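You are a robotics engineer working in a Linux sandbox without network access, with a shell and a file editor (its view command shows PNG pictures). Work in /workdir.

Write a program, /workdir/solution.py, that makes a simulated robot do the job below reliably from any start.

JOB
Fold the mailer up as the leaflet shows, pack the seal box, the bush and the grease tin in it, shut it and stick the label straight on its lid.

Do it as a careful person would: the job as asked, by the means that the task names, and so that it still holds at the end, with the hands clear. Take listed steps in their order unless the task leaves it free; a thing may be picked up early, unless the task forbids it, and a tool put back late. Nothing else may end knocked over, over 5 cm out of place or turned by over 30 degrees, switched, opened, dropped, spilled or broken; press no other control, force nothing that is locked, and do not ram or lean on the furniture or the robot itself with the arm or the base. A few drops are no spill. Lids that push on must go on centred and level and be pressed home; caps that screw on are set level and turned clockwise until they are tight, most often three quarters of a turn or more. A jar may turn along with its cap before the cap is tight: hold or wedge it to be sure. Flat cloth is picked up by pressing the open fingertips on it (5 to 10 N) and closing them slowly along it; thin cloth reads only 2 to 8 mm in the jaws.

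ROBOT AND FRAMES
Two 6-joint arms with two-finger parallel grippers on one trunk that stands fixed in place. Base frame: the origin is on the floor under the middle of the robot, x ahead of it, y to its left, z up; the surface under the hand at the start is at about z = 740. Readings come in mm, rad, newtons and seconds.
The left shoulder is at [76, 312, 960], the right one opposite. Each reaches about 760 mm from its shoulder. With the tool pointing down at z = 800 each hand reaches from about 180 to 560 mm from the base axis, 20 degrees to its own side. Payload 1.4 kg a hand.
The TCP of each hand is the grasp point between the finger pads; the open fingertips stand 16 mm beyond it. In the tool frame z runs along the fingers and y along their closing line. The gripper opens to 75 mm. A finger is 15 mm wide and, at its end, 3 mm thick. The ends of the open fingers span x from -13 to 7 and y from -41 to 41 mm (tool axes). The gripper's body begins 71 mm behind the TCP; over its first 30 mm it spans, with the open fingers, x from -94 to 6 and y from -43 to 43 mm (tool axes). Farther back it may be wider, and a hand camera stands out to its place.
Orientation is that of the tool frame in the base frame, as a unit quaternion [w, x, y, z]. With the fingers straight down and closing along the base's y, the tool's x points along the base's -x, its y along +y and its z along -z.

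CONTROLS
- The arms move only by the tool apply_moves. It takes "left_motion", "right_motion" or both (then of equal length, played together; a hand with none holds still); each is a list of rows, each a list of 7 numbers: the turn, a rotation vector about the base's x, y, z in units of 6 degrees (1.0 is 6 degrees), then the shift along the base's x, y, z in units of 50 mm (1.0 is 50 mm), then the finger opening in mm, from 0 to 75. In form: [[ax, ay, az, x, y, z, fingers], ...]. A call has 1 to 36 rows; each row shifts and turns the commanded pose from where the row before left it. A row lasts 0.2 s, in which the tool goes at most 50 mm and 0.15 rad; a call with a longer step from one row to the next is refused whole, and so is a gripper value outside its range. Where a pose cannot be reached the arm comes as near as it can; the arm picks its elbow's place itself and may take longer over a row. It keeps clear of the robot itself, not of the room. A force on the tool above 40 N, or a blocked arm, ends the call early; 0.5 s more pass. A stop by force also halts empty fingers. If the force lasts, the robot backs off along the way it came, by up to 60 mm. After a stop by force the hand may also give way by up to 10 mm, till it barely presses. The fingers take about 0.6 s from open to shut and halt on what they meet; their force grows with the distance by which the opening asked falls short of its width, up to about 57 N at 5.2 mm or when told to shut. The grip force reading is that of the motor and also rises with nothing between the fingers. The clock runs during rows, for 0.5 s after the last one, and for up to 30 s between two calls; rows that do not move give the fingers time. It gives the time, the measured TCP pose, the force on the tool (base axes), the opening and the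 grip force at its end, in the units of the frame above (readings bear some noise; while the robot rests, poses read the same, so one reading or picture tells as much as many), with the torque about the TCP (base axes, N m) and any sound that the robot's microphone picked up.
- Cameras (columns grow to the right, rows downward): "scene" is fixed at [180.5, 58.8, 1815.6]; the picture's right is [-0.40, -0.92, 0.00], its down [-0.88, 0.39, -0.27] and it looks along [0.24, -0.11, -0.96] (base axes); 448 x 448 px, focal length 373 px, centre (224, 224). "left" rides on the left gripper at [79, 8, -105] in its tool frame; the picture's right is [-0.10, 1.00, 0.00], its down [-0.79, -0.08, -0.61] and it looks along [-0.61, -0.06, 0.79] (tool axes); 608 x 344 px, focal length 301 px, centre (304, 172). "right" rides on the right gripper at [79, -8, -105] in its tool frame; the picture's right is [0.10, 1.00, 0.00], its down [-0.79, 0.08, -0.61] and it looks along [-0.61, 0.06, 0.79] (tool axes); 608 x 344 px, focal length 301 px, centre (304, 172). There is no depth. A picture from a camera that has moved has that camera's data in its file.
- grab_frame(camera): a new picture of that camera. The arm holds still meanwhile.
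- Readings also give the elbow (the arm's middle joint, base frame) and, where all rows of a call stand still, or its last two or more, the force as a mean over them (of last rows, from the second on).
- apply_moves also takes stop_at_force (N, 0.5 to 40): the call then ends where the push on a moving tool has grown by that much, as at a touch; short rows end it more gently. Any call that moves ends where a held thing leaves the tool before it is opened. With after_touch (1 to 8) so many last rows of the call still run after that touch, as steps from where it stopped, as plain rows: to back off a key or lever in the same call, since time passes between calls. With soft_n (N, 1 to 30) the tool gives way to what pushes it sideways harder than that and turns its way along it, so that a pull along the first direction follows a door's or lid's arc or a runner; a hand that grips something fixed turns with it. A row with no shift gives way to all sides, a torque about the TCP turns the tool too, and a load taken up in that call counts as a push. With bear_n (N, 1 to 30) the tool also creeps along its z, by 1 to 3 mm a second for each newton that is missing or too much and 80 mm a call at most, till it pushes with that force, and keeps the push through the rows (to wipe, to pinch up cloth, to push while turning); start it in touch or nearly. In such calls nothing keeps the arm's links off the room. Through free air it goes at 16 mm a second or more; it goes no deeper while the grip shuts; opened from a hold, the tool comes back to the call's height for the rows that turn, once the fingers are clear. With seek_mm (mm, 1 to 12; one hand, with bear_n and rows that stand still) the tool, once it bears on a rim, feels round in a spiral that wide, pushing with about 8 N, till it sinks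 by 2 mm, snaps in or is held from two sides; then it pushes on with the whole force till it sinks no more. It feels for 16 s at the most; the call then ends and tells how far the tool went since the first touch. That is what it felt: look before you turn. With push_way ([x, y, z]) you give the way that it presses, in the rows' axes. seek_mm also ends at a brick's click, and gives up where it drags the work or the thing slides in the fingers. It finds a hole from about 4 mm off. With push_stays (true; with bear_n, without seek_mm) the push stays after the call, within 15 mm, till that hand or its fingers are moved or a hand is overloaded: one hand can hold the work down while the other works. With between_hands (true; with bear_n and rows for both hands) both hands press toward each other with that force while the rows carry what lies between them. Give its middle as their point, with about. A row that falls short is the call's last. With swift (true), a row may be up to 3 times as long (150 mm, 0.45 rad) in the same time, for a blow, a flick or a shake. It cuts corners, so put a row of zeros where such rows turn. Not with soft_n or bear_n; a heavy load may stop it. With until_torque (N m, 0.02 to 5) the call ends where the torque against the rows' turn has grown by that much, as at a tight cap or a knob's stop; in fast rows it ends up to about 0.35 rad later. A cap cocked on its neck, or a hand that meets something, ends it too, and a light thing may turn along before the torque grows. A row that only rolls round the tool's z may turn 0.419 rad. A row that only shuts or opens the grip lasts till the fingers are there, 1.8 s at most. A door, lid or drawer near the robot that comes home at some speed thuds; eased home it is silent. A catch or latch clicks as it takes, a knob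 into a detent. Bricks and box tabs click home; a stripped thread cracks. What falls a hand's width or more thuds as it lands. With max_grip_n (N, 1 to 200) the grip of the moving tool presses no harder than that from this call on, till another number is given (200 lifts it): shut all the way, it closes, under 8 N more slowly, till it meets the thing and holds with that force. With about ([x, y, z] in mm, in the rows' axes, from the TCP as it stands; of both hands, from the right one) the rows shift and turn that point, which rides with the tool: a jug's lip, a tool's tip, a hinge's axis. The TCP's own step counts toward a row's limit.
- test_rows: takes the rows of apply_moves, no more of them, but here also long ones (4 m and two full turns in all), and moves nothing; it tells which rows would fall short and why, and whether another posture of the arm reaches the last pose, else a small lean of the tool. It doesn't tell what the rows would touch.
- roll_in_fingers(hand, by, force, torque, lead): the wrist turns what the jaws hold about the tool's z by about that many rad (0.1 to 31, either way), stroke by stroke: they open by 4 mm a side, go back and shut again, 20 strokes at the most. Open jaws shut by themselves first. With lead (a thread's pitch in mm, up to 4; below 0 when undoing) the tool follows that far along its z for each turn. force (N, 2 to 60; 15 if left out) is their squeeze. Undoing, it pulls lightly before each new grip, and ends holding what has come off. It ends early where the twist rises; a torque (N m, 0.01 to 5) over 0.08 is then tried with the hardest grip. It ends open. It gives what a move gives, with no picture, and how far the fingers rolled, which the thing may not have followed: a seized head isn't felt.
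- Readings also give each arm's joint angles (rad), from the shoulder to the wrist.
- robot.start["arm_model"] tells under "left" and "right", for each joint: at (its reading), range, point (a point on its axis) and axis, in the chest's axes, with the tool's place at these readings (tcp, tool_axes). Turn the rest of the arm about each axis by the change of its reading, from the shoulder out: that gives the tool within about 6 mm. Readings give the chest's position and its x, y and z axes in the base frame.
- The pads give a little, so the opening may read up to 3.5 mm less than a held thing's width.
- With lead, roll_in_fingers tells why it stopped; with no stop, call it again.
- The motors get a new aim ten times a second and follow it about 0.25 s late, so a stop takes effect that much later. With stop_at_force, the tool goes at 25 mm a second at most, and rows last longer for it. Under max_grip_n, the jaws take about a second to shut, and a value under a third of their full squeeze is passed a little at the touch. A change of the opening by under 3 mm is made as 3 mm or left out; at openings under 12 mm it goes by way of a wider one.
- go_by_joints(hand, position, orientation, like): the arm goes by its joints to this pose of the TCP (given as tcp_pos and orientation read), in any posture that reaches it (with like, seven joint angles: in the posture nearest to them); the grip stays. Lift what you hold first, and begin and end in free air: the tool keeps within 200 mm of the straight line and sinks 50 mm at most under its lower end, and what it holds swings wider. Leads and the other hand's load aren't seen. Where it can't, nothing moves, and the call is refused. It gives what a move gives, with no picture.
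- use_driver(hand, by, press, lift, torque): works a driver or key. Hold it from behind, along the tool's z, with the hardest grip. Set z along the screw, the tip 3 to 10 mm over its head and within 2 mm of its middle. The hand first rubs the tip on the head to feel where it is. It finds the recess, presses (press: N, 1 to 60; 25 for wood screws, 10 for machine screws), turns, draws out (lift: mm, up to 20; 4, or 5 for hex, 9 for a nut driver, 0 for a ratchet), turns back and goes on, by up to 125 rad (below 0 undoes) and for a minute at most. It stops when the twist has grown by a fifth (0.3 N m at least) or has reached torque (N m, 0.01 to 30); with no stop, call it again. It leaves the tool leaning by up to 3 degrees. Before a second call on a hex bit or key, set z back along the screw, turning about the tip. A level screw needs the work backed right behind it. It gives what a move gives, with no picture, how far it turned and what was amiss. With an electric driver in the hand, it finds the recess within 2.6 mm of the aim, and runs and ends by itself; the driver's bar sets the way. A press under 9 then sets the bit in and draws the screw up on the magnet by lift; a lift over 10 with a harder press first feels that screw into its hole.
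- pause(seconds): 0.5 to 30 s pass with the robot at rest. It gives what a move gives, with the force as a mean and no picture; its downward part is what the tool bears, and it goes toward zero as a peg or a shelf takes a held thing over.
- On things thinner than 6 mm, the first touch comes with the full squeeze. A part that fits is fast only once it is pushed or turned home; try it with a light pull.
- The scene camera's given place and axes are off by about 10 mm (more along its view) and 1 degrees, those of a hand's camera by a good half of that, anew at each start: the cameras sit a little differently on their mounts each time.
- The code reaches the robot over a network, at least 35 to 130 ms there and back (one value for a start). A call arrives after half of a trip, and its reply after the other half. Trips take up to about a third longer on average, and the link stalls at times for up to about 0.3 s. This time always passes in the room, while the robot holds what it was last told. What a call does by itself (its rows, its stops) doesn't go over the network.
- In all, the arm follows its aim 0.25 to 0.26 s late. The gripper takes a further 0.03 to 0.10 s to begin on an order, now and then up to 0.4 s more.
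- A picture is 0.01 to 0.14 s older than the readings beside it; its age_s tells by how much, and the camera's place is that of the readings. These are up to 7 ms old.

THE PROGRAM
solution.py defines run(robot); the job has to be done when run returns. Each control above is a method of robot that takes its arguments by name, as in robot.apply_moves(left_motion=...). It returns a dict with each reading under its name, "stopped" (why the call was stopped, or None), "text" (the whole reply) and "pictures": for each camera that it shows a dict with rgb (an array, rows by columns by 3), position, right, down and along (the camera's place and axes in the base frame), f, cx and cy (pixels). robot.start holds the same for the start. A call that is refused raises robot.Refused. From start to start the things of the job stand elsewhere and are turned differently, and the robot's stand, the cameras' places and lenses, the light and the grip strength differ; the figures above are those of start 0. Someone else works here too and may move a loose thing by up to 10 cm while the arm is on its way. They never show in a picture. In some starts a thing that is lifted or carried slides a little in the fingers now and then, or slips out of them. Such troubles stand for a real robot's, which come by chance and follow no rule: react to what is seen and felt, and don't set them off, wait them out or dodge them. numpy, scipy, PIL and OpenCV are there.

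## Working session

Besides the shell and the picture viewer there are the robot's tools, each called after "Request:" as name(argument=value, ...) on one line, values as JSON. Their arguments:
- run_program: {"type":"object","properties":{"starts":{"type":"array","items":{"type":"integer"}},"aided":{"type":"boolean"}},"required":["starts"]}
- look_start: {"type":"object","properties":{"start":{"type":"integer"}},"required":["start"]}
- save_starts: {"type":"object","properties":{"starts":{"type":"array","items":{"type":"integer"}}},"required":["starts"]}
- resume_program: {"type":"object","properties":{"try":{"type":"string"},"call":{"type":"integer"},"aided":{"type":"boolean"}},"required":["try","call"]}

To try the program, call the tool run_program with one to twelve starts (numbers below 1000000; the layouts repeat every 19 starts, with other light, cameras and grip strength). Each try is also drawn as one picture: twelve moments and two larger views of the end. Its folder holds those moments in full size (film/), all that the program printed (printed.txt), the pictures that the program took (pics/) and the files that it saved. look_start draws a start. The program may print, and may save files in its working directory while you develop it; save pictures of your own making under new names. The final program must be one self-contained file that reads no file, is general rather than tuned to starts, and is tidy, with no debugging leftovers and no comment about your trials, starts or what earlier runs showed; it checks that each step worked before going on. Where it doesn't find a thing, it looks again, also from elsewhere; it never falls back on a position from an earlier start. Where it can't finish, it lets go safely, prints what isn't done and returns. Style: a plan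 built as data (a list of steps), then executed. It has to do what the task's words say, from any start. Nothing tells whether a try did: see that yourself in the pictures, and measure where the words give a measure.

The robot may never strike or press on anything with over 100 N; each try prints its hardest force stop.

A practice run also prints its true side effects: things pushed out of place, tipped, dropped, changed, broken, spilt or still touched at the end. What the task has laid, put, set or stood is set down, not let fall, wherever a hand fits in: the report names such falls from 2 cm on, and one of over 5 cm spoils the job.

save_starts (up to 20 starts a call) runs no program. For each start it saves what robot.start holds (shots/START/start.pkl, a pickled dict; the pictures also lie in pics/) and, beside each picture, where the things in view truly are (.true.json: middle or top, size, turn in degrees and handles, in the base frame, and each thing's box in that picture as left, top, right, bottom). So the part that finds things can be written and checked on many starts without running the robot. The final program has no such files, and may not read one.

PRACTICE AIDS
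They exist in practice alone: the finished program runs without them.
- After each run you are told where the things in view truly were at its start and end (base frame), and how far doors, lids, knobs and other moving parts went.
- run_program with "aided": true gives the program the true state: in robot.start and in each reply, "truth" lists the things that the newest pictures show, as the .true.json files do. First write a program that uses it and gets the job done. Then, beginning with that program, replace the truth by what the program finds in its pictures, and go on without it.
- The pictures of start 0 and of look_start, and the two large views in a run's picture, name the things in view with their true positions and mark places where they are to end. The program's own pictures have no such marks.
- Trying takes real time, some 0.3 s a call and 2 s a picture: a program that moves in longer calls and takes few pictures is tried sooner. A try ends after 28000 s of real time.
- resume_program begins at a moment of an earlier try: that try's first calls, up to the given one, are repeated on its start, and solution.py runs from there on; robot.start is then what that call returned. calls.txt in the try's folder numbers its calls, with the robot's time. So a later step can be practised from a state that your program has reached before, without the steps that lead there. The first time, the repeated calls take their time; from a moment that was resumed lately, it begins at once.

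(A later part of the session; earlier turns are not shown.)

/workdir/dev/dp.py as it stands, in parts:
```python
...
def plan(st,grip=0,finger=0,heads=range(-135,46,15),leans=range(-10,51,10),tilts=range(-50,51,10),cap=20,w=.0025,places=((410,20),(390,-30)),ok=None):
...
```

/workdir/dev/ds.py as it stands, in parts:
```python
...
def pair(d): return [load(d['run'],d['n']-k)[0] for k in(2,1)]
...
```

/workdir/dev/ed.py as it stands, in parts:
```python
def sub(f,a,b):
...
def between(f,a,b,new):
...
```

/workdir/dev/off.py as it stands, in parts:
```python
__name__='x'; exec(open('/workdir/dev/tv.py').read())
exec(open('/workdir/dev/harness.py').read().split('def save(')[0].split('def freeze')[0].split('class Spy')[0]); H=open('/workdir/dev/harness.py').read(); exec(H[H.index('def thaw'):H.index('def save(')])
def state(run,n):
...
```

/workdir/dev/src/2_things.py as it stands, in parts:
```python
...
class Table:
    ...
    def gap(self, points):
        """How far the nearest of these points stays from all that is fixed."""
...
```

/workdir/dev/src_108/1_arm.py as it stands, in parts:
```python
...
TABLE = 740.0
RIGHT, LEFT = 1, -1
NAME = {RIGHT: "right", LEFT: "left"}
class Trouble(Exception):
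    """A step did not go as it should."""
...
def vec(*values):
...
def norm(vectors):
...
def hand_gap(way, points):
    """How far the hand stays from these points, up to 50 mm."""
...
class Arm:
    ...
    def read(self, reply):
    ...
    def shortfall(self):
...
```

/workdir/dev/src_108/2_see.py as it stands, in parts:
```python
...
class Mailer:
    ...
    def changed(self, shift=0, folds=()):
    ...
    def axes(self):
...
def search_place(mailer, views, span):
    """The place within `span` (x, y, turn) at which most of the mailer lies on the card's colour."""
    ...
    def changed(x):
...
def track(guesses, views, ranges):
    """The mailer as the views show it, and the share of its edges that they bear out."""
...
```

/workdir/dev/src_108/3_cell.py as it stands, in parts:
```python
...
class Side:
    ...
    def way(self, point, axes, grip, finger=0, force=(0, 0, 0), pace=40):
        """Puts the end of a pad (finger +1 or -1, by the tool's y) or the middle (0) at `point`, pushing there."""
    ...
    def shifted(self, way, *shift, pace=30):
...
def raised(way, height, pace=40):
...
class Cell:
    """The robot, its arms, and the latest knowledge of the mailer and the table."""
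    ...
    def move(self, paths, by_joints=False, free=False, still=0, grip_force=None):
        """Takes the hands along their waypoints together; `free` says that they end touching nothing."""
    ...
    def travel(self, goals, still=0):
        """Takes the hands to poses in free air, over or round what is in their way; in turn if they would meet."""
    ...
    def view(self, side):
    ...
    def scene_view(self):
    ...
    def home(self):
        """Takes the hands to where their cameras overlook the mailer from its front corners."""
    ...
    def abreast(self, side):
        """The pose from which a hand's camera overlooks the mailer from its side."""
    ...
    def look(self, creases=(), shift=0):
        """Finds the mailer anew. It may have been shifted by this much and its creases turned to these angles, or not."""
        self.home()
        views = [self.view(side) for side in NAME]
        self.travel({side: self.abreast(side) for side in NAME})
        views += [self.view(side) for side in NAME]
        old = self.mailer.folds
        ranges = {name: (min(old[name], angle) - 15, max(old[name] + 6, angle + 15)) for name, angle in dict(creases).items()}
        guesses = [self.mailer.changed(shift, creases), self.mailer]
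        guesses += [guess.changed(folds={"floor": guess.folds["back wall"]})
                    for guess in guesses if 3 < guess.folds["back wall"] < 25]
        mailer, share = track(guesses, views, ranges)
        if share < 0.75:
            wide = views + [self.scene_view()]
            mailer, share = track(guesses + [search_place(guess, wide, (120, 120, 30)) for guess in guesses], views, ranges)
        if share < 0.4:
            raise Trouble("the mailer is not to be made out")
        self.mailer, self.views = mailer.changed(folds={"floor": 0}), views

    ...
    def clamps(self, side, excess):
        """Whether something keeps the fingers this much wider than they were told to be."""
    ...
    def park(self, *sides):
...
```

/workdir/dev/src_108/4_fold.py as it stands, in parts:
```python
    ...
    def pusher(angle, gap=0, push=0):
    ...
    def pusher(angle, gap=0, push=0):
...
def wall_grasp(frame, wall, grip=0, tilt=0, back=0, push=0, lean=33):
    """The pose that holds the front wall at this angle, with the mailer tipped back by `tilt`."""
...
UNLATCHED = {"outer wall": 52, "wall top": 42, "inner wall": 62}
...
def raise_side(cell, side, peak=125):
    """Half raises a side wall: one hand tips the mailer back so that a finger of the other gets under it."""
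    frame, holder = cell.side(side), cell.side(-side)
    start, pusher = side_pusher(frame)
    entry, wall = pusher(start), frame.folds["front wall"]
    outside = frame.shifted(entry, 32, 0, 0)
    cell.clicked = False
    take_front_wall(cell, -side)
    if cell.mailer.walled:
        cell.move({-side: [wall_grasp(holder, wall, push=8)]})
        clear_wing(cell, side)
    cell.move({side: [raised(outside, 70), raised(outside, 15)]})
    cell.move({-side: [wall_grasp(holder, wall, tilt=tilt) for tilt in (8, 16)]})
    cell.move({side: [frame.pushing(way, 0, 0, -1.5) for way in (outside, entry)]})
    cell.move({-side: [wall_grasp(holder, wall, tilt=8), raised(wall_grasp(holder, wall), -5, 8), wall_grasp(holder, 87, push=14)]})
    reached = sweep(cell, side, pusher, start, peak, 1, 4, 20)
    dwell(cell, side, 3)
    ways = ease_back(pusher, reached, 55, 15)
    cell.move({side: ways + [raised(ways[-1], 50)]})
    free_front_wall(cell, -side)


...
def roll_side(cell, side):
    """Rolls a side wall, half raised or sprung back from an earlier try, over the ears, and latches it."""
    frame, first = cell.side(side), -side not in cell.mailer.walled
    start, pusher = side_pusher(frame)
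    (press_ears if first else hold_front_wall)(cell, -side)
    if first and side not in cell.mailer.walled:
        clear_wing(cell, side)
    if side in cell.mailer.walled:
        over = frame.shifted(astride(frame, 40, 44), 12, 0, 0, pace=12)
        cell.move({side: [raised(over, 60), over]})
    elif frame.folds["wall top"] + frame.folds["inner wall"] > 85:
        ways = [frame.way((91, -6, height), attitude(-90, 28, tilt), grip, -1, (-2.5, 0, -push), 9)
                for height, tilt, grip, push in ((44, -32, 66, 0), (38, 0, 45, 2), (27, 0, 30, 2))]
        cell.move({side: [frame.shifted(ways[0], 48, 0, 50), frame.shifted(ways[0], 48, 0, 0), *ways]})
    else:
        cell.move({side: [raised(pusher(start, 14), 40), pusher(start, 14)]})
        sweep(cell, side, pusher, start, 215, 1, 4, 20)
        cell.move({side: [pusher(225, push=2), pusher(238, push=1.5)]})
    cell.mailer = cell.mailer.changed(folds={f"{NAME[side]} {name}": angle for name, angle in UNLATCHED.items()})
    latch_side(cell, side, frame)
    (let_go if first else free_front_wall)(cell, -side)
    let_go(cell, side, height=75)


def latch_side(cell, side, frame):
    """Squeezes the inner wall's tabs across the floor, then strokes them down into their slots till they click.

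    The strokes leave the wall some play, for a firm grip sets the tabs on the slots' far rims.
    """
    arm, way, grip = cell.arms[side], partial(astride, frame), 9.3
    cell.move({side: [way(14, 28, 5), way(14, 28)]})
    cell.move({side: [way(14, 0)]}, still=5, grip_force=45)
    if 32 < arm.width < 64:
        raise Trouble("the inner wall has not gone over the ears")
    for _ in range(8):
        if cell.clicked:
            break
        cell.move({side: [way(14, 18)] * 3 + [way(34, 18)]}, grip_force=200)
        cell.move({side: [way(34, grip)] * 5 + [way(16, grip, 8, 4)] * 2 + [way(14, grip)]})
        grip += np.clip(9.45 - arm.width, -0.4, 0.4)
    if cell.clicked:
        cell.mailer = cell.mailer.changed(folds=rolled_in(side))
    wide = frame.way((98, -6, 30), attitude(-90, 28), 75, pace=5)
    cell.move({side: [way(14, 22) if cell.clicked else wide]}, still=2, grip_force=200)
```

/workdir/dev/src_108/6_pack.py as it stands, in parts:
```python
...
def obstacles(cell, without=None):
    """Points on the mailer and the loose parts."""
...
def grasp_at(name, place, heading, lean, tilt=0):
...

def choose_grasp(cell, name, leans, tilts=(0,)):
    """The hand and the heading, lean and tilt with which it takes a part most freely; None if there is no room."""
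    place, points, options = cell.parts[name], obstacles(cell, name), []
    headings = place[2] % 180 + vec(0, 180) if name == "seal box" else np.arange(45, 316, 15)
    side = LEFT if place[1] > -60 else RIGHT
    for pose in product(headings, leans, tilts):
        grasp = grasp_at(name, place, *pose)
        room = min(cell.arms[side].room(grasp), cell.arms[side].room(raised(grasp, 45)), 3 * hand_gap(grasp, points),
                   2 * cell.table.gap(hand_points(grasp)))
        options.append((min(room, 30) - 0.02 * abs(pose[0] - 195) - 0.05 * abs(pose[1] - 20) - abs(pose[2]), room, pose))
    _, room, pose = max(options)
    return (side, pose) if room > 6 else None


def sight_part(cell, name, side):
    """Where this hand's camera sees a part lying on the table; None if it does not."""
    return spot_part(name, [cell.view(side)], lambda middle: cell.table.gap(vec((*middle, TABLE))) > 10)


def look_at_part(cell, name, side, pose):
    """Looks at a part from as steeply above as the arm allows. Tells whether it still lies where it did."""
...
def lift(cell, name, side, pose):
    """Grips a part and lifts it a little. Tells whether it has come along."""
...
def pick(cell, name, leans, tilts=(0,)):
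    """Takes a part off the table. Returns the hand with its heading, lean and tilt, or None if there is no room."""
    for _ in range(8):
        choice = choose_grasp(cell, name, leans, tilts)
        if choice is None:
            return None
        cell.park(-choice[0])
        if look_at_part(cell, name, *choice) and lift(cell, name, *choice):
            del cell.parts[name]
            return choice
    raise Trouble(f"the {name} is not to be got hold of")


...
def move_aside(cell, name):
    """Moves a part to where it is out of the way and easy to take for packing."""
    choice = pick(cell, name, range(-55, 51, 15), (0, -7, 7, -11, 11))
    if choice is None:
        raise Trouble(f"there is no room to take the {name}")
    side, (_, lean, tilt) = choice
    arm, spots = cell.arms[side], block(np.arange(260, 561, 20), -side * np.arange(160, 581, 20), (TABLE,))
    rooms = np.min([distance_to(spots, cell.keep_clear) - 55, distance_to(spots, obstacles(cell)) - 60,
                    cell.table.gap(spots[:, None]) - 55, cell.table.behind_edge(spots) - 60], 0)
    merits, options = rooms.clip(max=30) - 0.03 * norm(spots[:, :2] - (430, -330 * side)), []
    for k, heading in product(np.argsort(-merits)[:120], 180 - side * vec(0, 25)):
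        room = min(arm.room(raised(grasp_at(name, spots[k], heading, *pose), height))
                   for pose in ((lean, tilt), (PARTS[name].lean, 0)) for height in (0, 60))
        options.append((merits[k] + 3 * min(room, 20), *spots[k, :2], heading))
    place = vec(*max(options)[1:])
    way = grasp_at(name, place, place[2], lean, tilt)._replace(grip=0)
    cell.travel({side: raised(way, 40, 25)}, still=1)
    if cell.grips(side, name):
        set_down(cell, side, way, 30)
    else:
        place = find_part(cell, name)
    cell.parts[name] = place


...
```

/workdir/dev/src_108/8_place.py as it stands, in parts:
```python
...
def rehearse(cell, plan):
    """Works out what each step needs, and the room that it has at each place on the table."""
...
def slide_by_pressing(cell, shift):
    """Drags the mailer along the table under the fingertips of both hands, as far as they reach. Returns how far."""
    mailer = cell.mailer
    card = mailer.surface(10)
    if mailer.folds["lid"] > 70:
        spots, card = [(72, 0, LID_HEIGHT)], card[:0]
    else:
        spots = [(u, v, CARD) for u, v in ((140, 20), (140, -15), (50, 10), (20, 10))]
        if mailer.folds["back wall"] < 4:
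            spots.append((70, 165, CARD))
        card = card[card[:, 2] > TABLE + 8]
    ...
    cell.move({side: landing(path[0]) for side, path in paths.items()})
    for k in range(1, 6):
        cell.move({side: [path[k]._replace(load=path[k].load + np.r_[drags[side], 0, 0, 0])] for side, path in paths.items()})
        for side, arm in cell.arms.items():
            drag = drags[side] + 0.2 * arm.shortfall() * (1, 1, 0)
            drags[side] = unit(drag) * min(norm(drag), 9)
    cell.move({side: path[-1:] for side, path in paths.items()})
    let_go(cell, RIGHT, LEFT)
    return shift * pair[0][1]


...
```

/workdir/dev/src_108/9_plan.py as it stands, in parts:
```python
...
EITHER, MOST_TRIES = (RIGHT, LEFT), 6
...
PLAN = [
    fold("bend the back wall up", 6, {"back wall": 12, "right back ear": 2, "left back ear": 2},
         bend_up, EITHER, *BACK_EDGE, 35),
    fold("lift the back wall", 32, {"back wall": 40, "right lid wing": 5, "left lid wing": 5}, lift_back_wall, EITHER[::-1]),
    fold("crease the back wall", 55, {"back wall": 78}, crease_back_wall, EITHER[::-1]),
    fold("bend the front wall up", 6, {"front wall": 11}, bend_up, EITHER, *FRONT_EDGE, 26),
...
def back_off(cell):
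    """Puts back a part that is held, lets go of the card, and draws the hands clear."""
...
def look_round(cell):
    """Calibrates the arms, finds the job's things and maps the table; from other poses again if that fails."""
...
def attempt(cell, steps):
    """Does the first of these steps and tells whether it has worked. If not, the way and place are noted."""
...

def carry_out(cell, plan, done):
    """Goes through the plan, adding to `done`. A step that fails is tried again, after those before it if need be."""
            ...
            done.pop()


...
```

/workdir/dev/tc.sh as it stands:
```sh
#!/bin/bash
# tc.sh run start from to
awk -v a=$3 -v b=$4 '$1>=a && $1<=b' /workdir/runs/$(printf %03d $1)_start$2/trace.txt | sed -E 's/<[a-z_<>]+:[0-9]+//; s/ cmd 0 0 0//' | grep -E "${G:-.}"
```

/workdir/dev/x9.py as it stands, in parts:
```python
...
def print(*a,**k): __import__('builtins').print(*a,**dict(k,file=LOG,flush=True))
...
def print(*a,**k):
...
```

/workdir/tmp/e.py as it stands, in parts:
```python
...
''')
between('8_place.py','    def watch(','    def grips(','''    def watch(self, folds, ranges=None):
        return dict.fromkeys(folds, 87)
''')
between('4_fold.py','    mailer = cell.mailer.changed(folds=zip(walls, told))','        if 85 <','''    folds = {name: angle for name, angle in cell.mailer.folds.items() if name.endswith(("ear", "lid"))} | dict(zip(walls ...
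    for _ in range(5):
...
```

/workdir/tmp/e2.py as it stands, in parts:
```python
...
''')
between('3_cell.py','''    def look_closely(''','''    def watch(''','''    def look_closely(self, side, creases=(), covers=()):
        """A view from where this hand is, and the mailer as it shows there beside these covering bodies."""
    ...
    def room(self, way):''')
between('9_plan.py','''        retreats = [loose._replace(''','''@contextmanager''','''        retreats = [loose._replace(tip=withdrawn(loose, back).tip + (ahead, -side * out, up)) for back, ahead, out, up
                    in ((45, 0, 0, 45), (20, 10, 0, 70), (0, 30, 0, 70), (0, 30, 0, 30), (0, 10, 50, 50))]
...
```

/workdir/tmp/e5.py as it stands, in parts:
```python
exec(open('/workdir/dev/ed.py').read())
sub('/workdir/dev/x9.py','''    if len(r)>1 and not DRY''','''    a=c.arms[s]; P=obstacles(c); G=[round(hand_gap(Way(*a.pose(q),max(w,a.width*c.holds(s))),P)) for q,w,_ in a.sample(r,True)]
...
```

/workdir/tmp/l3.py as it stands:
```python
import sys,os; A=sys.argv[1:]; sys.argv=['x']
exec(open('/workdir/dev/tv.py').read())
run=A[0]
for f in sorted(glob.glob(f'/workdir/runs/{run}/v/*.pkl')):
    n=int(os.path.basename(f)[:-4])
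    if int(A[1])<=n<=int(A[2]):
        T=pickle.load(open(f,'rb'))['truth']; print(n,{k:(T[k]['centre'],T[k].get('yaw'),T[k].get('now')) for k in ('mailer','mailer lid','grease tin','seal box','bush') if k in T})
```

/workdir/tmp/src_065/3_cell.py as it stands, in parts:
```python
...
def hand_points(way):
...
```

```bash
cd /workdir; W=170 dev/lg.py 111 93:345:410;  dev/tc.sh 111 93 355 380 | grep -v " [rl] at"; python3 tmp/l3.py 111_start93 345 385 | cut -c1-150 | head -20
```

```text
#### 93 
345 at [444 89 -75] err [-2 0 0] sh 0.95 fw=/53 lfe=94/94
=345 t=701 fold left front ear in ok
345 slide [446 79 -77] [402 200 -90]
346 detour r 1 slide 0.2
351 detour r 3 look 2.7
358 at [402 209 -88] err [-1 -1 0] sh 0.96
359 go (1,) [25]
375 detour l 1 look 1.2
382 at [412 210 -88] err [-4 -1 0] sh 0.96 fw=/66 rlw=0/0 row=0/0 rwt=0/0 riw=0/1
=382 t=782 raise right outer wall FAILED
383 go (1,) [22]
408 at [412 209 -88] err [-3 -1 0] sh 0.95 fw=/66 rlw=0/1 row=50/51 rwt=9/0 riw=1/10
=408 t=834 raise right outer wall ok
409 go (1,) [33]
aim l [-5 0 -2] 0.1
355 travel:11 R at 165 -1 181 err 0 -1 1 F -1 6 2 w 75 g 0
355 travel:11 L at -165 -2 180 err 0 -2 0 F 1 2 0 w 75 g 0
359 travel:11 R at 230 -85 215 err 0 0 0 F 2 -1 -1 w 75 g 0
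359 travel:11 L at -69 -85 216 err 1 0 1 F -1 0 -1 w 75 g 0
360 take_front_wall:3 L at -40 -76 28 err 0 -2 0 F 1 0 -2 w 46 g 0
361 take_front_wall:4 L at -40 -72 30 err 0 3 2 F 2 0 -1 w 3 g 19
362 raise_side:11 R at 233 -4 19 err -2 0 1 F 0 -1 2 w 0 g 41
363 raise_side:12 L at -41 -63 63 err -1 -1 0 F 1 0 0 w 3 g 19
364 raise_side:13 R at 213 0 1 err 10 4 -2 cmd 0 0 -2 F -3 1 -2 w 0 g 41
365 raise_side:14 L at -42 -49 37 err -2 7 2 cmd 0 0 -14 F 1 3 -18 w 3 g 17
366 sweep:5 R at 191 -2 43 err -2 1 6 cmd 0 0 1 F 0 0 1 w 0 g 40
367 sweep:5 R at 172 -3 73 err 0 0 0 F -1 2 0 w 0 g 41
368 sweep:5 R at 146 -4 92 err 1 -1 0 F -1 2 0 w 0 g 40
369 sweep:5 R at 118 -4 102 err 1 0 3 F -1 2 0 w 0 g 41
370 sweep:5 R at 91 -6 101 err 1 -1 0 cmd -1 0 0 F -2 1 0 w 0 g 41
371 sweep:5 R at 76 -6 92 err 1 -2 -2 cmd -1 0 0 F -2 1 0 w 16 g 0
372 dwell:1 R at 76 -6 93 err 1 -2 -1 cmd -1 0 0 F -1 0 -1 w 16 g 0
373 raise_side:18 R at 183 -4 118 err 3 -1 0 F -1 1 1 w 0 g 45
374 free_front_wall:3 L at -40 -47 39 err 0 9 4 F 0 1 0 w 3 g 17
375 free_front_wall:4 L at -80 -59 95 err -1 -1 1 F -1 -1 2 w 46 g 0
376 travel:11 R at 233 -87 215 err 3 -2 0 F -1 1 1 w 75 g 0
376 travel:11 L at -71 -85 216 err -1 0 1 F 1 1 -1 w 75 g 0
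379 travel:11 R at 164 0 179 err -1 0 -1 F -2 2 2 w 75 g 0
379 travel:11 L at -164 -2 179 err 1 -2 -1 F 0 3 0 w 75 g 0
345 {'mailer': ([444.0, 89.0, 741.0], -75.0, None), 'grease tin': ([433.0, 505.0, 749.0], 152.0, None), 'seal box': ([312.0, 500.0, 748.0], 2.0, None)
353 {'mailer': ([402.0, 209.0, 741.0], -88.0, None), 'mailer lid': ([507.0, 213.0, 841.0], None, -0.1), 'grease tin': ([433.0, 505.0, 749.0], 152.0, N
354 {'mailer': ([402.0, 209.0, 741.0], -88.0, None), 'mailer lid': ([507.0, 213.0, 841.0], None, -0.1), 'grease tin': ([433.0, 505.0, 749.0], 152.0, N
356 {'mailer': ([402.0, 209.0, 741.0], -88.0, None), 'mailer lid': ([507.0, 213.0, 841.0], None, -0.1), 'grease tin': ([433.0, 505.0, 749.0], 152.0, N
357 {'mailer': ([402.0, 209.0, 741.0], -88.0, None), 'mailer lid': ([507.0, 213.0, 841.0], None, -0.1), 'grease tin': ([433.0, 505.0, 749.0], 152.0, N
358 {'mailer': ([402.0, 209.0, 741.0], -88.0, None), 'mailer lid': ([507.0, 213.0, 841.0], None, -0.1), 'grease tin': ([433.0, 505.0, 749.0], 152.0, N
377 {'mailer': ([412.0, 210.0, 741.0], -88.0, None), 'mailer lid': ([514.0, 214.0, 842.0], None, -0.1), 'grease tin': ([433.0, 505.0, 749.0], 152.0, N
378 {'mailer': ([412.0, 210.0, 741.0], -88.0, None), 'mailer lid': ([514.0, 214.0, 842.0], None, -0.1), 'grease tin': ([433.0, 505.0, 749.0], 152.0, N
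380 {'mailer': ([412.0, 210.0, 741.0], -88.0, None), 'grease tin': ([433.0, 505.0, 749.0], 152.0, None), 'seal box': ([312.0, 500.0, 748.0], 2.0, None
381 {'mailer': ([412.0, 210.0, 741.0], -88.0, None), 'grease tin': ([433.0, 505.0, 749.0], 152.0, None), 'seal box': ([312.0, 500.0, 748.0], 2.0, None
382 {'mailer': ([412.0, 210.0, 741.0], -88.0, None), 'grease tin': ([433.0, 505.0, 749.0], 152.0, None), 'seal box': ([312.0, 500.0, 748.0], 2.0, None
```

```bash
cd /workdir; cat > tmp/e1.py <<'E'
exec(open('/workdir/dev/ed.py').read())
sub('4_fold.py','''for way in (outside, entry)]})
    cell.move({-side: [wall_grasp(holder, wall, tilt=8)''','''for way in (outside, frame.shifted(entry, -7, 0, 0))]})
    cell.move({-side: [wall_grasp(holder, wall, tilt=8)''')
sub('4_fold.py','''        cell.move({side: [raised(pusher(start, 14), 40), pusher(start, 14)]})
''','''        outside = frame.shifted(pusher(start, 14), 26, 0, 0)
        cell.move({side: [raised(outside, 45), outside, pusher(start, 14)]})
''')
sub('4_fold.py','''    cell.mailer = cell.mailer.changed(folds={f"{NAME[side]} {name}": angle for name, angle in UNLATCHED.items()})
    latch_side''','''    latch_side''')
sub('4_fold.py','''    cell.move({side: [way(14, 0)]}, still=5, grip_force=45)
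    if 32 < arm.width < 64:
        raise Trouble("the inner wall has not gone over the ears")
''','''    if norm(arm.shortfall()[:2]) > 28:
        raise Trouble("the hand is caught on the side wall")
    cell.move({side: [way(14, 0)]}, still=5, grip_force=45)
    if arm.width < 5:
        raise Trouble("the side wall has slipped off the finger")
    cell.mailer = cell.mailer.changed(folds={f"{NAME[side]} {name}": angle for name, angle in UNLATCHED.items()})
    if cell.clamps(side, 32):
        raise Trouble("the inner wall has not gone over the ears")
''')
between('3_cell.py','''        self.home()
        views = [self.view(side) for side in NAME]''','''        if share < 0.4:''','''        before, self.mailer = self.mailer, self.mailer.changed(shift)
        self.home()
        views = [self.view(side) for side in NAME]
        self.travel({side: self.abreast(side) for side in NAME})
        views += [self.view(side) for side in NAME]
        old = before.folds
        ranges = {name: (min(old[name], angle) - 15, max(old[name] + 6, angle + 15)) for name, angle in dict(creases).items()}
        guesses = [before.changed(shift, creases), before]
        guesses += [guess.changed(folds={"floor": guess.folds["back wall"]})
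                    for guess in guesses if 3 < guess.folds["back wall"] < 25]
        mailer, share = track(guesses, views, ranges)
        if share < 0.83:
            wide = views + [self.scene_view()]
            ranges = {name: (min(angle - 6, -15), 115) for name, angle in mailer.folds.items() if name in ranges or angle > 3}
            mailer, share = track(guesses + [search_place(guess, wide, (120, 120, 30)) for guess in guesses], views, ranges)
''')
sub('8_place.py','''    return shift * pair[0][1]
''','''    return shift * pair[0][1] * 0.85
''')
sub('8_place.py','''as far as they reach. Returns how far."""
    mailer = cell.mailer''','''as far as they reach. Returns about how far."""
    mailer = cell.mailer''')
sub('6_pack.py','range(-55, 51, 15)','range(-40, 51, 15)')
between('6_pack.py','def choose_grasp','def sight_part','''def choose_grasp(cell, name, leans, tilts, missed):
    """The hand and the heading, lean and tilt with which it takes a part most freely; None if there is no room.

    Choices that have `missed` the part count for less.
    """
    place, points, options = cell.parts[name], obstacles(cell, name), []
    headings = place[2] % 180 + vec(0, 180) if name == "seal box" else np.arange(45, 316, 15)
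    side = LEFT if place[1] > -60 else RIGHT
    for pose in product(headings, leans, tilts):
        grasp = grasp_at(name, place, *pose)
        room = min(cell.arms[side].room(grasp), cell.arms[side].room(raised(grasp, 45)), 3 * hand_gap(grasp, points),
                   2 * cell.table.gap(hand_points(grasp)), 10 * (hand_points(grasp)[:, 2].min() - TABLE))
        faults = 0.02 * abs(pose[0] - 195) + 0.05 * abs(pose[1] - 20) + abs(pose[2]) + 3 * missed.count((side, pose))
        options += [(min(room, 30) - faults, pose)] * int(room > 6)
    return (side, max(options)[1]) if options else None


''')
between('6_pack.py','''    for _ in range(8):
        choice = choose_grasp''','''    raise Trouble(f"the {name} is not to be got''','''    missed = []
    for _ in range(8):
        choice = choose_grasp(cell, name, leans, tilts, missed)
        if choice is None:
            return None
        cell.park(-choice[0])
        if look_at_part(cell, name, *choice):
            if lift(cell, name, *choice):
                del cell.parts[name]
                return choice
            missed.append(choice)
''')
between('9_plan.py','def carry_out',None,'''def undone(cell, step, later):
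    """Whether a step's first crease, on which a later step builds, has come much of the way back."""
    return any(name in later.creases and cell.mailer.folds[name] < 0.75 * angle for name, angle in list(step.creases.items())[:1])


def carry_out(cell, to_do):
    """Works off a list of steps. One that fails is tried again, after those before it that have come undone."""
    failures = defaultdict(list)
    while to_do:
        step = to_do[0]
        cell.failures = failures[step.title]
        if step.creases and step.check(cell) or attempt(cell, to_do):
            del to_do[0]
        elif len(cell.failures) == MOST_TRIES:
            raise Trouble(f"{MOST_TRIES} tries to {step.title} have failed")
        else:
            to_do[:0] = [earlier for earlier in PLAN[:PLAN.index(step)] if undone(cell, earlier, step)]


def run(robot):
    cell, to_do = Cell(robot), list(PLAN)
    try:
        look_round(cell)
        rehearse(cell, PLAN)
        carry_out(cell, to_do)
    except Exception as trouble:
        print(f"Stopped: {trouble}. Not done: {'; '.join(step.title for step in to_do)}.")
        with suppress(Trouble):
            back_off(cell)
    with suppress(Trouble):
        cell.park(RIGHT, LEFT)
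''')
E
python3 tmp/e1.py; sed -n 120,170p dev/harness.py; cat dev/src/5_lid.py; cat dev/dryall.sh
```

```text
    try: return _send(c,motions,options)
    finally:
        if not DRY:
            f=sys._getframe(1); who=[]
            while f and len(who)<2:
                if f.f_code.co_name not in('move','play','traced','traced2','traced3','stepwise'): who.append(f'{f.f_code.co_name}:{f.f_lineno-f.f_code.co_firstlineno}')
                f=f.f_back
            M=c.mailer.axes.T; r=c.robot.last; I=lambda v:' '.join(f'{x:.0f}' for x in v)
            with open('trace.txt','a') as o:
                for s,a in c.arms.items():
                    t=a.pose()[0]; load=getattr(a,'lastload',np.zeros(6))
                    if a.name+'_motion' in motions or load.any():
                        o.write(f"{c.robot.n} {'<'.join(who)} {a.name[0].upper() if a.name+'_motion' in motions else a.name[0]} at {I(M@(t-c.mailer.origin))} err {I(M@(t-a.pose(a.aim)[0]))} cmd {I(M@load[:3])} F {I(-M@a.force)} w {a.width:.0f} g {r[a.name+'_grasp_force']:.0f}\n".replace('-0 ','0 '))
Cell.send=noted_send
_row=Arm.row
def noted_row(a,j,g,load): a.lastload=load; return _row(a,j,g,load)
Arm.row=noted_row

def watch(c,names,sides=(RIGHT,)):
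    mv=Cell.move
    def traced3(cell,paths,*a,**k):
        mv(cell,paths,*a,**k); T={}
        for s in sides: (cell.view(s) if s else cell.scene_view()); T.update(cell.robot.fresh)
        m=T.get('mailer'); s=list(paths)[0]; ar=cell.arms[s]
        say(cell.robot.n,NAME[s][0],(cell.mailer.axes.T@(ar.pose()[0]-cell.mailer.origin)).round().astype(int),'w',round(ar.width,1),*[f"{short(k)}={T['mailer '+k]['now']:.1f}" for k in names if 'mailer '+k in T],'g',round(cell.robot.last[ar.name+'_grasp_force']),'F',(-cell.mailer.axes.T@ar.force).round().astype(int),m and np.r_[m['centre'],m['yaw'],m['tilt']].astype(int))
    Cell.move=traced3
def go_on(robot,run,n,st,title,upto=None):
    c=resume(robot,run,n,st); CELL[0]=c; T=[s.title for s in PLAN]; k=T.index(title); plan=PLAN[:T.index(upto)+1] if upto else PLAN
    _re(c,PLAN); c.parts={a:b for a,b in c.parts.items()}
    try: carry_out(c,plan,PLAN[:k])
    except Trouble as t: say('STOP',t)
    c.park(RIGHT,LEFT)


# ---------------------------------------------------------------- the lid

def follow(cell, side, ways, most, grip_force=None):
    """Takes a hand through these poses against the card's spring, adding up to `most` of what force it lacks."""
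    extra = np.zeros(3)
    for way in ways:
        cell.move({side: [way._replace(load=way.load + np.r_[extra, 0, 0, 0])]}, grip_force=grip_force)
        extra = extra + 0.8 * cell.arms[side].lacking_force()
        extra *= min(1, most / (norm(extra) + 1e-9))


def withdrawn(way, distance, grip=None):
    return Way(way.tip - distance * way.axes[:, 2], way.axes, way.grip if grip is None else grip, pace=30)


def anchor_grasp(frame, lean):
    return frame.way((87, -16, 44), attitude(-90, lean), 38, pace=15)


def anchor(cell, side):
    """Grips a side wall and presses it on the table. Returns the waypoints that leave it."""
    frame = cell.side(side)
    grasp = anchor_grasp(frame, 50)
    above = frame.shifted(grasp, 0, -20, 55)
    cell.travel({side: above})
    cell.move({side: [grasp]})
    cell.move({side: [grasp._replace(grip=0)]}, still=5, grip_force=25)
    cell.move({side: [grasp._replace(grip=0, load=np.r_[-16 * UP, 0, 0, 0])]})
    return [grasp._replace(grip=0)] + [grasp] * 3 + [above]


def turn_over(cell, side, grasp, start, peak):
    """Grips a flap and turns it about its crease; `grasp` gives the hand's pose for an angle. Returns its rest."""
    rest = 0.5 * peak + 9
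    cell.travel({side: withdrawn(grasp(start), 60, 50)})
    cell.move({side: [grasp(start)._replace(grip=50)]})
    cell.move({side: [grasp(start)]}, still=5, grip_force=30)
    follow(cell, side, [grasp(angle) for angle in np.linspace(start, peak, 6)[[1, 2, 3, 4, 5, 5]]], 3)
    dwell(cell, side, 5)
    cell.move({side: [grasp(angle) for angle in np.linspace(peak - 10, rest, 3)]})
    cell.move({side: [grasp(rest)._replace(grip=40)] * 3 + [withdrawn(grasp(rest), 65, 40)]}, grip_force=200)
    return rest


def pincher(frame, flap, u, v, axes, angle, lid=None, gap=0, push=0, slack=0):
    """The pose in which one fingertip holds a flap of the lid at this angle while the other finger backs the lid."""
    folds, across = {flap: angle, "lid": frame.folds["lid"] if lid is None else lid}, -axes[:, 1]
    point, inward = frame.spot(flap, u, v, folds)
    point = point - inward * (gap + CARD / 2 + 7 * abs(inward @ axes[:, 0]) + 3 * max(0, -inward @ across))
    corner, lid_inward = frame.spot("lid", min(u, 80), min(v, 218.3), folds)
    grip = max((corner - point) @ across,
               ((corner - point) @ lid_inward - 7 * abs(lid_inward @ axes[:, 0])) / (across @ lid_inward))
    grip += CARD / 2 + gap / 2 + slack
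    return frame.way(point, axes, np.clip(grip, 14, 75), 1, push * (inward - (inward @ across) * across), 10)


def crease_wing(cell, side, peak=158, v=176, lean=58):
    frame = cell.side(side)
    start = frame.folds["lid wing"]

    def grasp(angle):
        point = frame.spot("lid wing", 106, 180, {"lid wing": angle})[0]
        return frame.way(point, rx(frame.folds["back wall"] + frame.folds["lid"] - 90) @ rz(-angle) @ attitude(0, 48), 0, pace=18)

    def way(angle, **options):
        return pincher(frame, "lid wing", 115, v, attitude(0, lean), angle,
                       slack=np.interp(angle, (85, 115), (10, 0)), **options)

    leave = anchor(cell, -side)
    if start < 55:
        start = turn_over(cell, side, grasp, start, 112)
    entry, clear = way(start, gap=14), way(85, gap=10)
    cell.travel({side: withdrawn(entry, 30)})
    cell.move({side: [entry]})
    follow(cell, side, [way(angle, push=1.2) for angle in np.linspace(start + 10, peak, 6)], 5, 16)
    dwell(cell, side, 5)
    cell.move({side: [way(angle) for angle in np.linspace(peak - 8, 85, 5)] + [clear, withdrawn(clear, 40)]},
              grip_force=200)
    cell.move({-side: leave}, grip_force=200)


def crease_tuck(cell, side, peak=120):
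    """Bends the tuck flap forward as far as the wrist goes, leaning the lid back to add to it."""
    frame = cell.side(side)
    start, upright = frame.folds["tuck flap"], 90 - frame.folds["back wall"]

    def grasp(angle):
        lid = np.interp(angle, (start, 60, peak), (frame.folds["lid"], upright - 5, upright - 47))
        point = frame.spot("tuck flap", 5, 247, {"tuck flap": angle, "lid": lid})[0]
        return frame.way(point, rx(angle + lid - upright) @ attitude(0, 44), 0, pace=18)

    leave = anchor(cell, -side)
    turn_over(cell, side, grasp, start, peak)
    cell.move({-side: leave}, grip_force=200)


def lead_lid(cell, side, bend=128):
    """Pinches the tuck flap against the lid and leads it in behind the front wall. Returns the mailer's side as seen."""
    frame = cell.side(side)
    upright = 90 - frame.folds["back wall"]

    def way(lid, tuck=bend, **options):
        roll = max(min(lid - upright - 31, 38), np.interp(tuck, (70, 115), (-4, -23)))
        return pincher(frame, "tuck flap", 20, 255, rx(roll) @ attitude(0, 53), tuck, lid,
                       slack=np.interp(tuck, (103, 123), (22, 0)), **options)

    def leading(lid):
        return way(lid)._replace(load=np.r_[2.5 * frame.turn @ frame.spot("lid", 0, 180, {"lid": lid})[1], 0, 0, 0])

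    def closing(first):
        lid, origin, back = first, frame.origin, frame.turn[:, 1]
        for end in first + 6, 71, 75, 79:
            yield from map(leading, [*np.arange(lid + 8, end - 3, 8), end, end])
            seen = cell.watch({"lid": end - 4, "tuck flap": bend}, {"lid": (first - 15, end + 10), "tuck flap": (95, 145)})
            lid, frame.origin = seen.folds["lid"], origin + back * ((seen.origin - cell.mailer.origin) @ back)
            if lid > 65:
                return
        cell.move({side: [way(45), way(first), way(first, 80, gap=12)]}, grip_force=200)
        raise Trouble("the lid sticks half way")

    leave = anchor(cell, -side) if frame.folds["lid"] < 20 else [cell.arms[-side].goal]
    cell.travel({side: withdrawn(way(frame.folds["lid"], frame.folds["tuck flap"], gap=18), 45)}, still=1)
    frame = cell.aim(side, ["lid", "tuck flap"])
    lid, start = frame.folds["lid"], min(frame.folds["tuck flap"], 99)
    pinched = max(upright + 5, lid - 10)
    cell.move({side: [way(lid, start, gap=12)]})
    follow(cell, side, [way(np.interp(tuck, (start, 100, bend), (lid, min(lid + 12, pinched), pinched)), tuck,
                            push=1 + 0.06 * (min(tuck, 110) - start)) for tuck in np.linspace(start + 8, bend, 7)], 3, 25)
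    if cell.clamps(side, 4):
        follow(cell, side, [way(pinched)._replace(grip=way(pinched).grip + play) for play in (16, 16, 8, 0)], 4, 25)
    if cell.clamps(side, 9):
        raise Trouble("the finger has slipped off the tuck flap")
    cell.move({side: [way(pinched)]})
    cell.move({-side: leave}, grip_force=200)
    cell.travel({-side: cell.abreast(-side)})
    follow(cell, side, closing(pinched), 6.5, 25)
    return frame


def shut_lid(cell, side):
    """Leads the tuck flap in, unless it is in already, and presses the lid home."""
    tucked = cell.mailer.folds["lid"] > 72
    frame = cell.side(side) if tucked else lead_lid(cell, side)

    def presser(lid, grip, push, roll=6):
        point, inward = frame.spot("lid", 20, 180, {"lid": lid})
        return frame.way(point - 5.5 * inward, rx(roll) @ attitude(0, 53), grip, -1, push * inward, 6)

    if tucked:
        cell.travel({side: raised(presser(76, 62, 0), 30)})
    else:
        cell.move({side: [presser(73, 44, 3, 22), presser(76, 62, 3.5)]}, grip_force=200)
    cell.move({side: [presser(82, 62, 4), presser(91, 62, 6), presser(92, 62, 12)]}, still=15)
    let_go(cell, side)


def lid_shut(cell):
    """Whether the views bear out a level lid better than one that stands proud."""
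    if cell.mailer.folds["lid"] < 80:
        return False
    _, mailer, views = settle(cell.mailer, cell.views, {})
    level, proud = (mailer.changed(folds={"lid": angle}) for angle in (90, 82))
    return likeness(level, level, views) > likeness(proud, proud, views)
#!/bin/bash
cd /workdir; echo "$@" | tr ' ' '\n' | xargs -P2 -I{} sh -c 'python3 dev/fake.py {} > tmp/dry/{}.txt 2>&1'
for i in "$@"; do echo "$i slides $(grep -c ' slide \[' tmp/dry/$i.txt) aside $(grep -c ' aside ' tmp/dry/$i.txt) $(grep '==' tmp/dry/$i.txt | tail -1) rooms $(grep ' go [(]' tmp/dry/$i.txt | python3 -c "
import sys,re
print(*[max(eval(l[l.rindex('['):])) for l in sys.stdin])")"; grep -v -e '==' -e ' go (' -e ' slide \[' -e ' aside ' -e '^--' -e 'dry ok' tmp/dry/$i.txt | cut -c1-${W:-200} | head -${N:-6}; done
```

```bash
cd /workdir; cat > tmp/e1.py <<'E'
exec(open('/workdir/dev/ed.py').read())
sub('9_plan.py','''    return any(name in later.creases and cell.mailer.folds[name] < 0.75 * angle for name, angle in list(step.creases.items())[:1])
''','''    return any(name in later.creases and cell.mailer.folds[name] < min(0.75 * angle, 48)
               for name, angle in list(step.creases.items())[:1])
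''')
sub('/workdir/dev/harness.py','carry_out(c,plan,PLAN[:k])','carry_out(c,plan[k:])')
E
python3 tmp/e1.py; cat dev/src/7_label.py; python3 dev/lb.py 107
```

```text
# ---------------------------------------------------------------- the label

LABEL_GOAL, LID_HEIGHT = vec(20, 0, 0), 60
# How far from its middle the label is pinched, by what angle and depth it then hangs down,
# and how far it creeps toward its far end and turns while it is laid.
LABEL_PINCH, LABEL_DROOP, LABEL_SAG, LABEL_CREEP, LABEL_TWIST = 32, 8, 5, 2.5, -1.3


def label_way(place, grasp, height, grip=0, pace=12):
    """The pose that pinches the near end of a label at this place and height; `grasp` is turn, flip and pitch."""
    turn, flip, pitch = grasp
    axes = rz(turn) @ attitude(90 - 90 * flip, 0, pitch * flip)
    return Side(Mailer(place), RIGHT).way((0, -LABEL_PINCH, height), axes, grip, pace=pace)


def label_goal(mailer):
    return vec(*(mailer.origin + mailer.axes @ LABEL_GOAL)[:2], mailer.place[2])


def flattest(cell, place, height, turn, flip, points=np.zeros((0, 3))):
    """The flattest grasp of a label at this place that the arm has room for, the more after failures, after its merit."""
    options = []
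    for pitch in range(79, 54, -3):
        way = label_way(place, (turn, flip, pitch), height, 26)
        ways = way, withdrawn(way, 22), raised(withdrawn(way, 22), 45)
        lack = max(0, 10 + 3 * len(cell.failures) - min(*map(cell.arms[RIGHT].room, ways), hand_gap(way, points) + 3))
        options.append((pitch - 5 * lack, (turn, flip, pitch)))
        if not lack:
            break
    return max(options)


def label_grasp(cell):
    """The grasp that suits both the feeder and the lid best."""
    feeder, options = feeder_points(cell.label, -19), []
    for turn, flip in product(np.arange(-52.5, 53, 7.5), (1, -1)):
        merit, grasp = flattest(cell, cell.label, FEEDER_HEIGHT, turn, flip, feeder)
        if merit > 20:
            on_lid = max(flattest(cell, goal, LID_HEIGHT, turn, flip)[0] - cost
                         for goal, cost in (((440, -40, -95), 0), ((470, -60, -75), 10)))
            options.append((min(merit + 8, on_lid) + 0.1 * on_lid - 0.15 * abs(turn), grasp))
    if not options:
        raise Trouble("the label is out of reach")
    return max(options)[1]


def look_at_label(cell):
    """Finds the label's place on the feeder anew, from as steeply above as the arm allows."""
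    middle = vec(*cell.label[:2], TABLE + FEEDER_HEIGHT)
    hovers = [Way(middle + axes @ (22, 0, -85), axes, 75)
              for lean in (-10, 0, 15, 30) for heading in (180, 140) for axes in [attitude(heading, lean)]]
    for hover in [way for way in hovers if cell.arms[RIGHT].room(way) > 10][:3]:
        cell.travel({RIGHT: hover}, still=1)
        view = cell.view(RIGHT)
        place = spot_label([view])
        if place is not None:
            off, share = fit_label(view, vec(*place[:2], middle[2]), rz(place[2]))
            if share > 0.6:
                return place + off
    raise Trouble("the label is not on its feeder")


def take_label(cell):
    """Pinches the end of the label that stands out over the feeder, and peels it off. Returns the grasp."""
    cell.park(LEFT)
    cell.label = look_at_label(cell)
    grasp = label_grasp(cell)
    pinch = label_way(cell.label, grasp, FEEDER_HEIGHT, 26)
    cell.travel({RIGHT: raised(withdrawn(pinch, 22), 45)}, still=1)
    cell.move({RIGHT: [withdrawn(pinch, 24)]}, free=True)
    cell.move({RIGHT: [withdrawn(pinch, 22), pinch]}, still=1)
    cell.move({RIGHT: [pinch._replace(grip=0)]}, still=5, grip_force=20)
    lifted = raised(pinch._replace(tip=pinch.tip + 10 * pinch.axes[:, 2] * (1, 1, 0), grip=0), 35, 6)
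    cell.move({RIGHT: [lifted, raised(lifted, 25, 10)]})
    return grasp


def label_presser(frame, u, v, force):
    """The left hand's pose that presses on the label at this point from its middle."""
    return frame.way((-LABEL_GOAL[0] - u, v, LID_HEIGHT + 2), attitude(0, 30), 22, force=-UP * force)


def overlook_lid(cell):
    """Takes the left hand to where its camera sees the whole lid between the open fingers, as steeply as it can."""
    ways = [cell.side(LEFT).way((-LABEL_GOAL[0], 0, LID_HEIGHT + 20) + axes @ (80, 0, -105), axes, 75)
            for lean in (3, 12, 22) for head in (0, -20, 20, 40) for axes in [attitude(head, lean)]]
    cell.travel({LEFT: max(ways, key=lambda way: min(cell.room(LEFT, way), cell.arms_gap({LEFT: way}) - 12, 16))}, still=1)


def sight_label(cell, goal, grasp):
    """The place to aim at for the held label to come down on its goal, as the left hand's camera sees both."""
    turn, flip, pitch = grasp
    axes = rz(goal[2] + turn) @ rx(pitch - 90) @ rz(-turn) @ rx(-LABEL_DROOP)
    middle = cell.arms[RIGHT].pose()[0] + LABEL_PINCH * axes[:, 1] - LABEL_SAG * UP
    view, mailer = cell.look_closely(LEFT, covers=[middle + block((-42, 42), (-52, 52), (0,)) @ axes.T])
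    off, share = fit_label(view, middle, axes)
    if share < 0.22:
        cell.held_label = None
        raise Trouble("the label is not in the fingers")
    skew = wrap(np.degrees(np.arctan2(axes[1, 0], axes[0, 0])) - goal[2])
    return label_goal(mailer) - off - LABEL_CREEP * mailer.axes[:, 1] - (0, 0, skew + LABEL_TWIST)


def lay_label(cell, grasp, sight=sight_label):
    """Lays the held label on the lid, far end first, and draws the finger out while the other hand holds it down."""
    frame, goal = cell.side(LEFT), label_goal(cell.mailer)
    length = LABEL_SIZE[0] / 2 + LABEL_PINCH
    touch = length * sind(90 - grasp[2] + LABEL_DROOP)

    def lowered(height):
        way = label_way(goal, grasp, LID_HEIGHT + height, pace=5)
        shortening = length - np.sqrt(length ** 2 - min(height, touch) ** 2)
        return way._replace(tip=way.tip + shortening * unit(way.axes[:, 2] * (1, 1, 0)))

    cell.travel({RIGHT: lowered(touch + 45)._replace(pace=30)}, still=1)
    cell.move({RIGHT: [lowered(touch + 18)]}, free=True)
    overlook_lid(cell)
    goal = sight(cell, goal, grasp)
    cell.move({RIGHT: [lowered(touch + 16)]}, free=True, still=1)
    cell.move({RIGHT: [lowered(height) for height in (touch + 14, touch, touch * 0.7, touch * 0.4, 5)]})
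    cell.move({LEFT: landing(label_presser(frame, 0, 22, 7), 35)})
    held, cell.held_label = cell.arms[RIGHT].goal, None
    loose = held._replace(tip=held.tip - 8 * grasp[1] * held.axes[:, 1], grip=16)
    clear = withdrawn(loose, 22)._replace(pace=4)
    cell.move({RIGHT: [loose] * 3 + [clear, raised(clear, 45)]}, grip_force=200)
    let_go(cell, LEFT)


def smooth_label(cell):
    """Presses the label on all over, from its middle outward; last and hardest at the front, which seats the lid."""
    frame = cell.side(LEFT)
    cell.park(RIGHT)
    cell.travel({LEFT: raised(label_presser(frame, 0, 0, 7), 50)}, still=1)
    for v, force in (0, 7), (27, 7), (-27, 10):
        cell.move({LEFT: [way for u in (0, -25, 25) for press in [label_presser(frame, u, v, force)]
                          for way in landing(press, 16)[::2] + [press, press, raised(press, 0), raised(press, 16)]]})
    let_go(cell, LEFT)


def bring_label(cell):
    cell.held_label = cell.held_label or take_label(cell)
    merit, grasp = flattest(cell, label_goal(cell.mailer), LID_HEIGHT, *cell.held_label[:2])
    if merit < 20:
        raise Trouble("the lid is out of the label's reach")
    lay_label(cell, grasp)
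    cell.park(RIGHT, LEFT)


def sketch_label(cell):
    """What is rehearsed of bringing the label: the arm's bulk at the feeder, and the poses at the lid."""
    grasp = label_grasp(cell)
    pinch = label_way(cell.label, grasp, FEEDER_HEIGHT, 26)
    cell.bulk = np.concatenate([cell.arms[RIGHT].body(withdrawn(pinch, distance)) for distance in (0, 24)])
    lay_label(cell, (*grasp[:2], 64), lambda cell, goal, grasp: goal)


def labelled(cell, most_shift, most_turn):
    """Whether the label is seen lying on the lid, no further off its goal than this."""
    cell.park(RIGHT)
    overlook_lid(cell)
    view, mailer = cell.look_closely(LEFT)
    off, share = fit_label(view, vec(*label_goal(mailer)[:2], TABLE + LID_HEIGHT), mailer.axes)
    return share > 0.5 and norm(off[:2]) < most_shift and abs(off[2]) < most_turn
107_start57 [10.2  5.   0. ] 2.2 3 91.5
107_start59 [19.4  3.7 -1. ] -1.2 2 91.2
107_start62 [16.8  3.7  1. ] -2.5 0 89.1
107_start63 [16.6  0.6 -1. ] -1.6 3 91.5
107_start64 [20.2  3.9 -1. ] -0.8 2 91.5
107_start65 [14.5  4.7 -1. ] -1.9 3 91.5
107_start68 [15.8 -1.5 -1. ] -1.2 3 91.5
107_start69 [23.   1.3  3. ] -2.2 1 88.1
107_start70 [16.4  3.5 -1. ] -0.8 2 91.5
107_start75 [20.6  3.2 -1. ] -1.2 2 91.5
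107_start77 [23.3  0.7 -1. ] -2.2 2 91.5
```

```bash
cd /workdir; cat > tmp/e1.py <<'E'
exec(open('/workdir/dev/ed.py').read())
sub('7_label.py','''# and how far it creeps toward its far end and turns while it is laid.
LABEL_PINCH, LABEL_DROOP, LABEL_SAG, LABEL_CREEP, LABEL_TWIST = 32, 8, 5, 2.5, -1.3''','''# and how far it creeps and turns while it is laid.
LABEL_PINCH, LABEL_DROOP, LABEL_SAG, LABEL_CREEP, LABEL_TWIST = 32, 8, 5, vec(-2.5, 2.5, 0), -1.3''')
sub('7_label.py','LABEL_CREEP * mailer.axes[:, 1]','mailer.axes @ LABEL_CREEP')
E
python3 tmp/e1.py; dev/mk.sh dev/x9.py; OMP_NUM_THREADS=1 FAST=1 N=4 dev/dryall.sh 0 1 2 3 4 5 6 7 8 9 10 11 12 13 14 15 16 17 18 2>&1 | cut -c1-170
```

```text
Still running in the background as job /tmp/bash_jobs.1000/99067df8880d (pid 8233).
```

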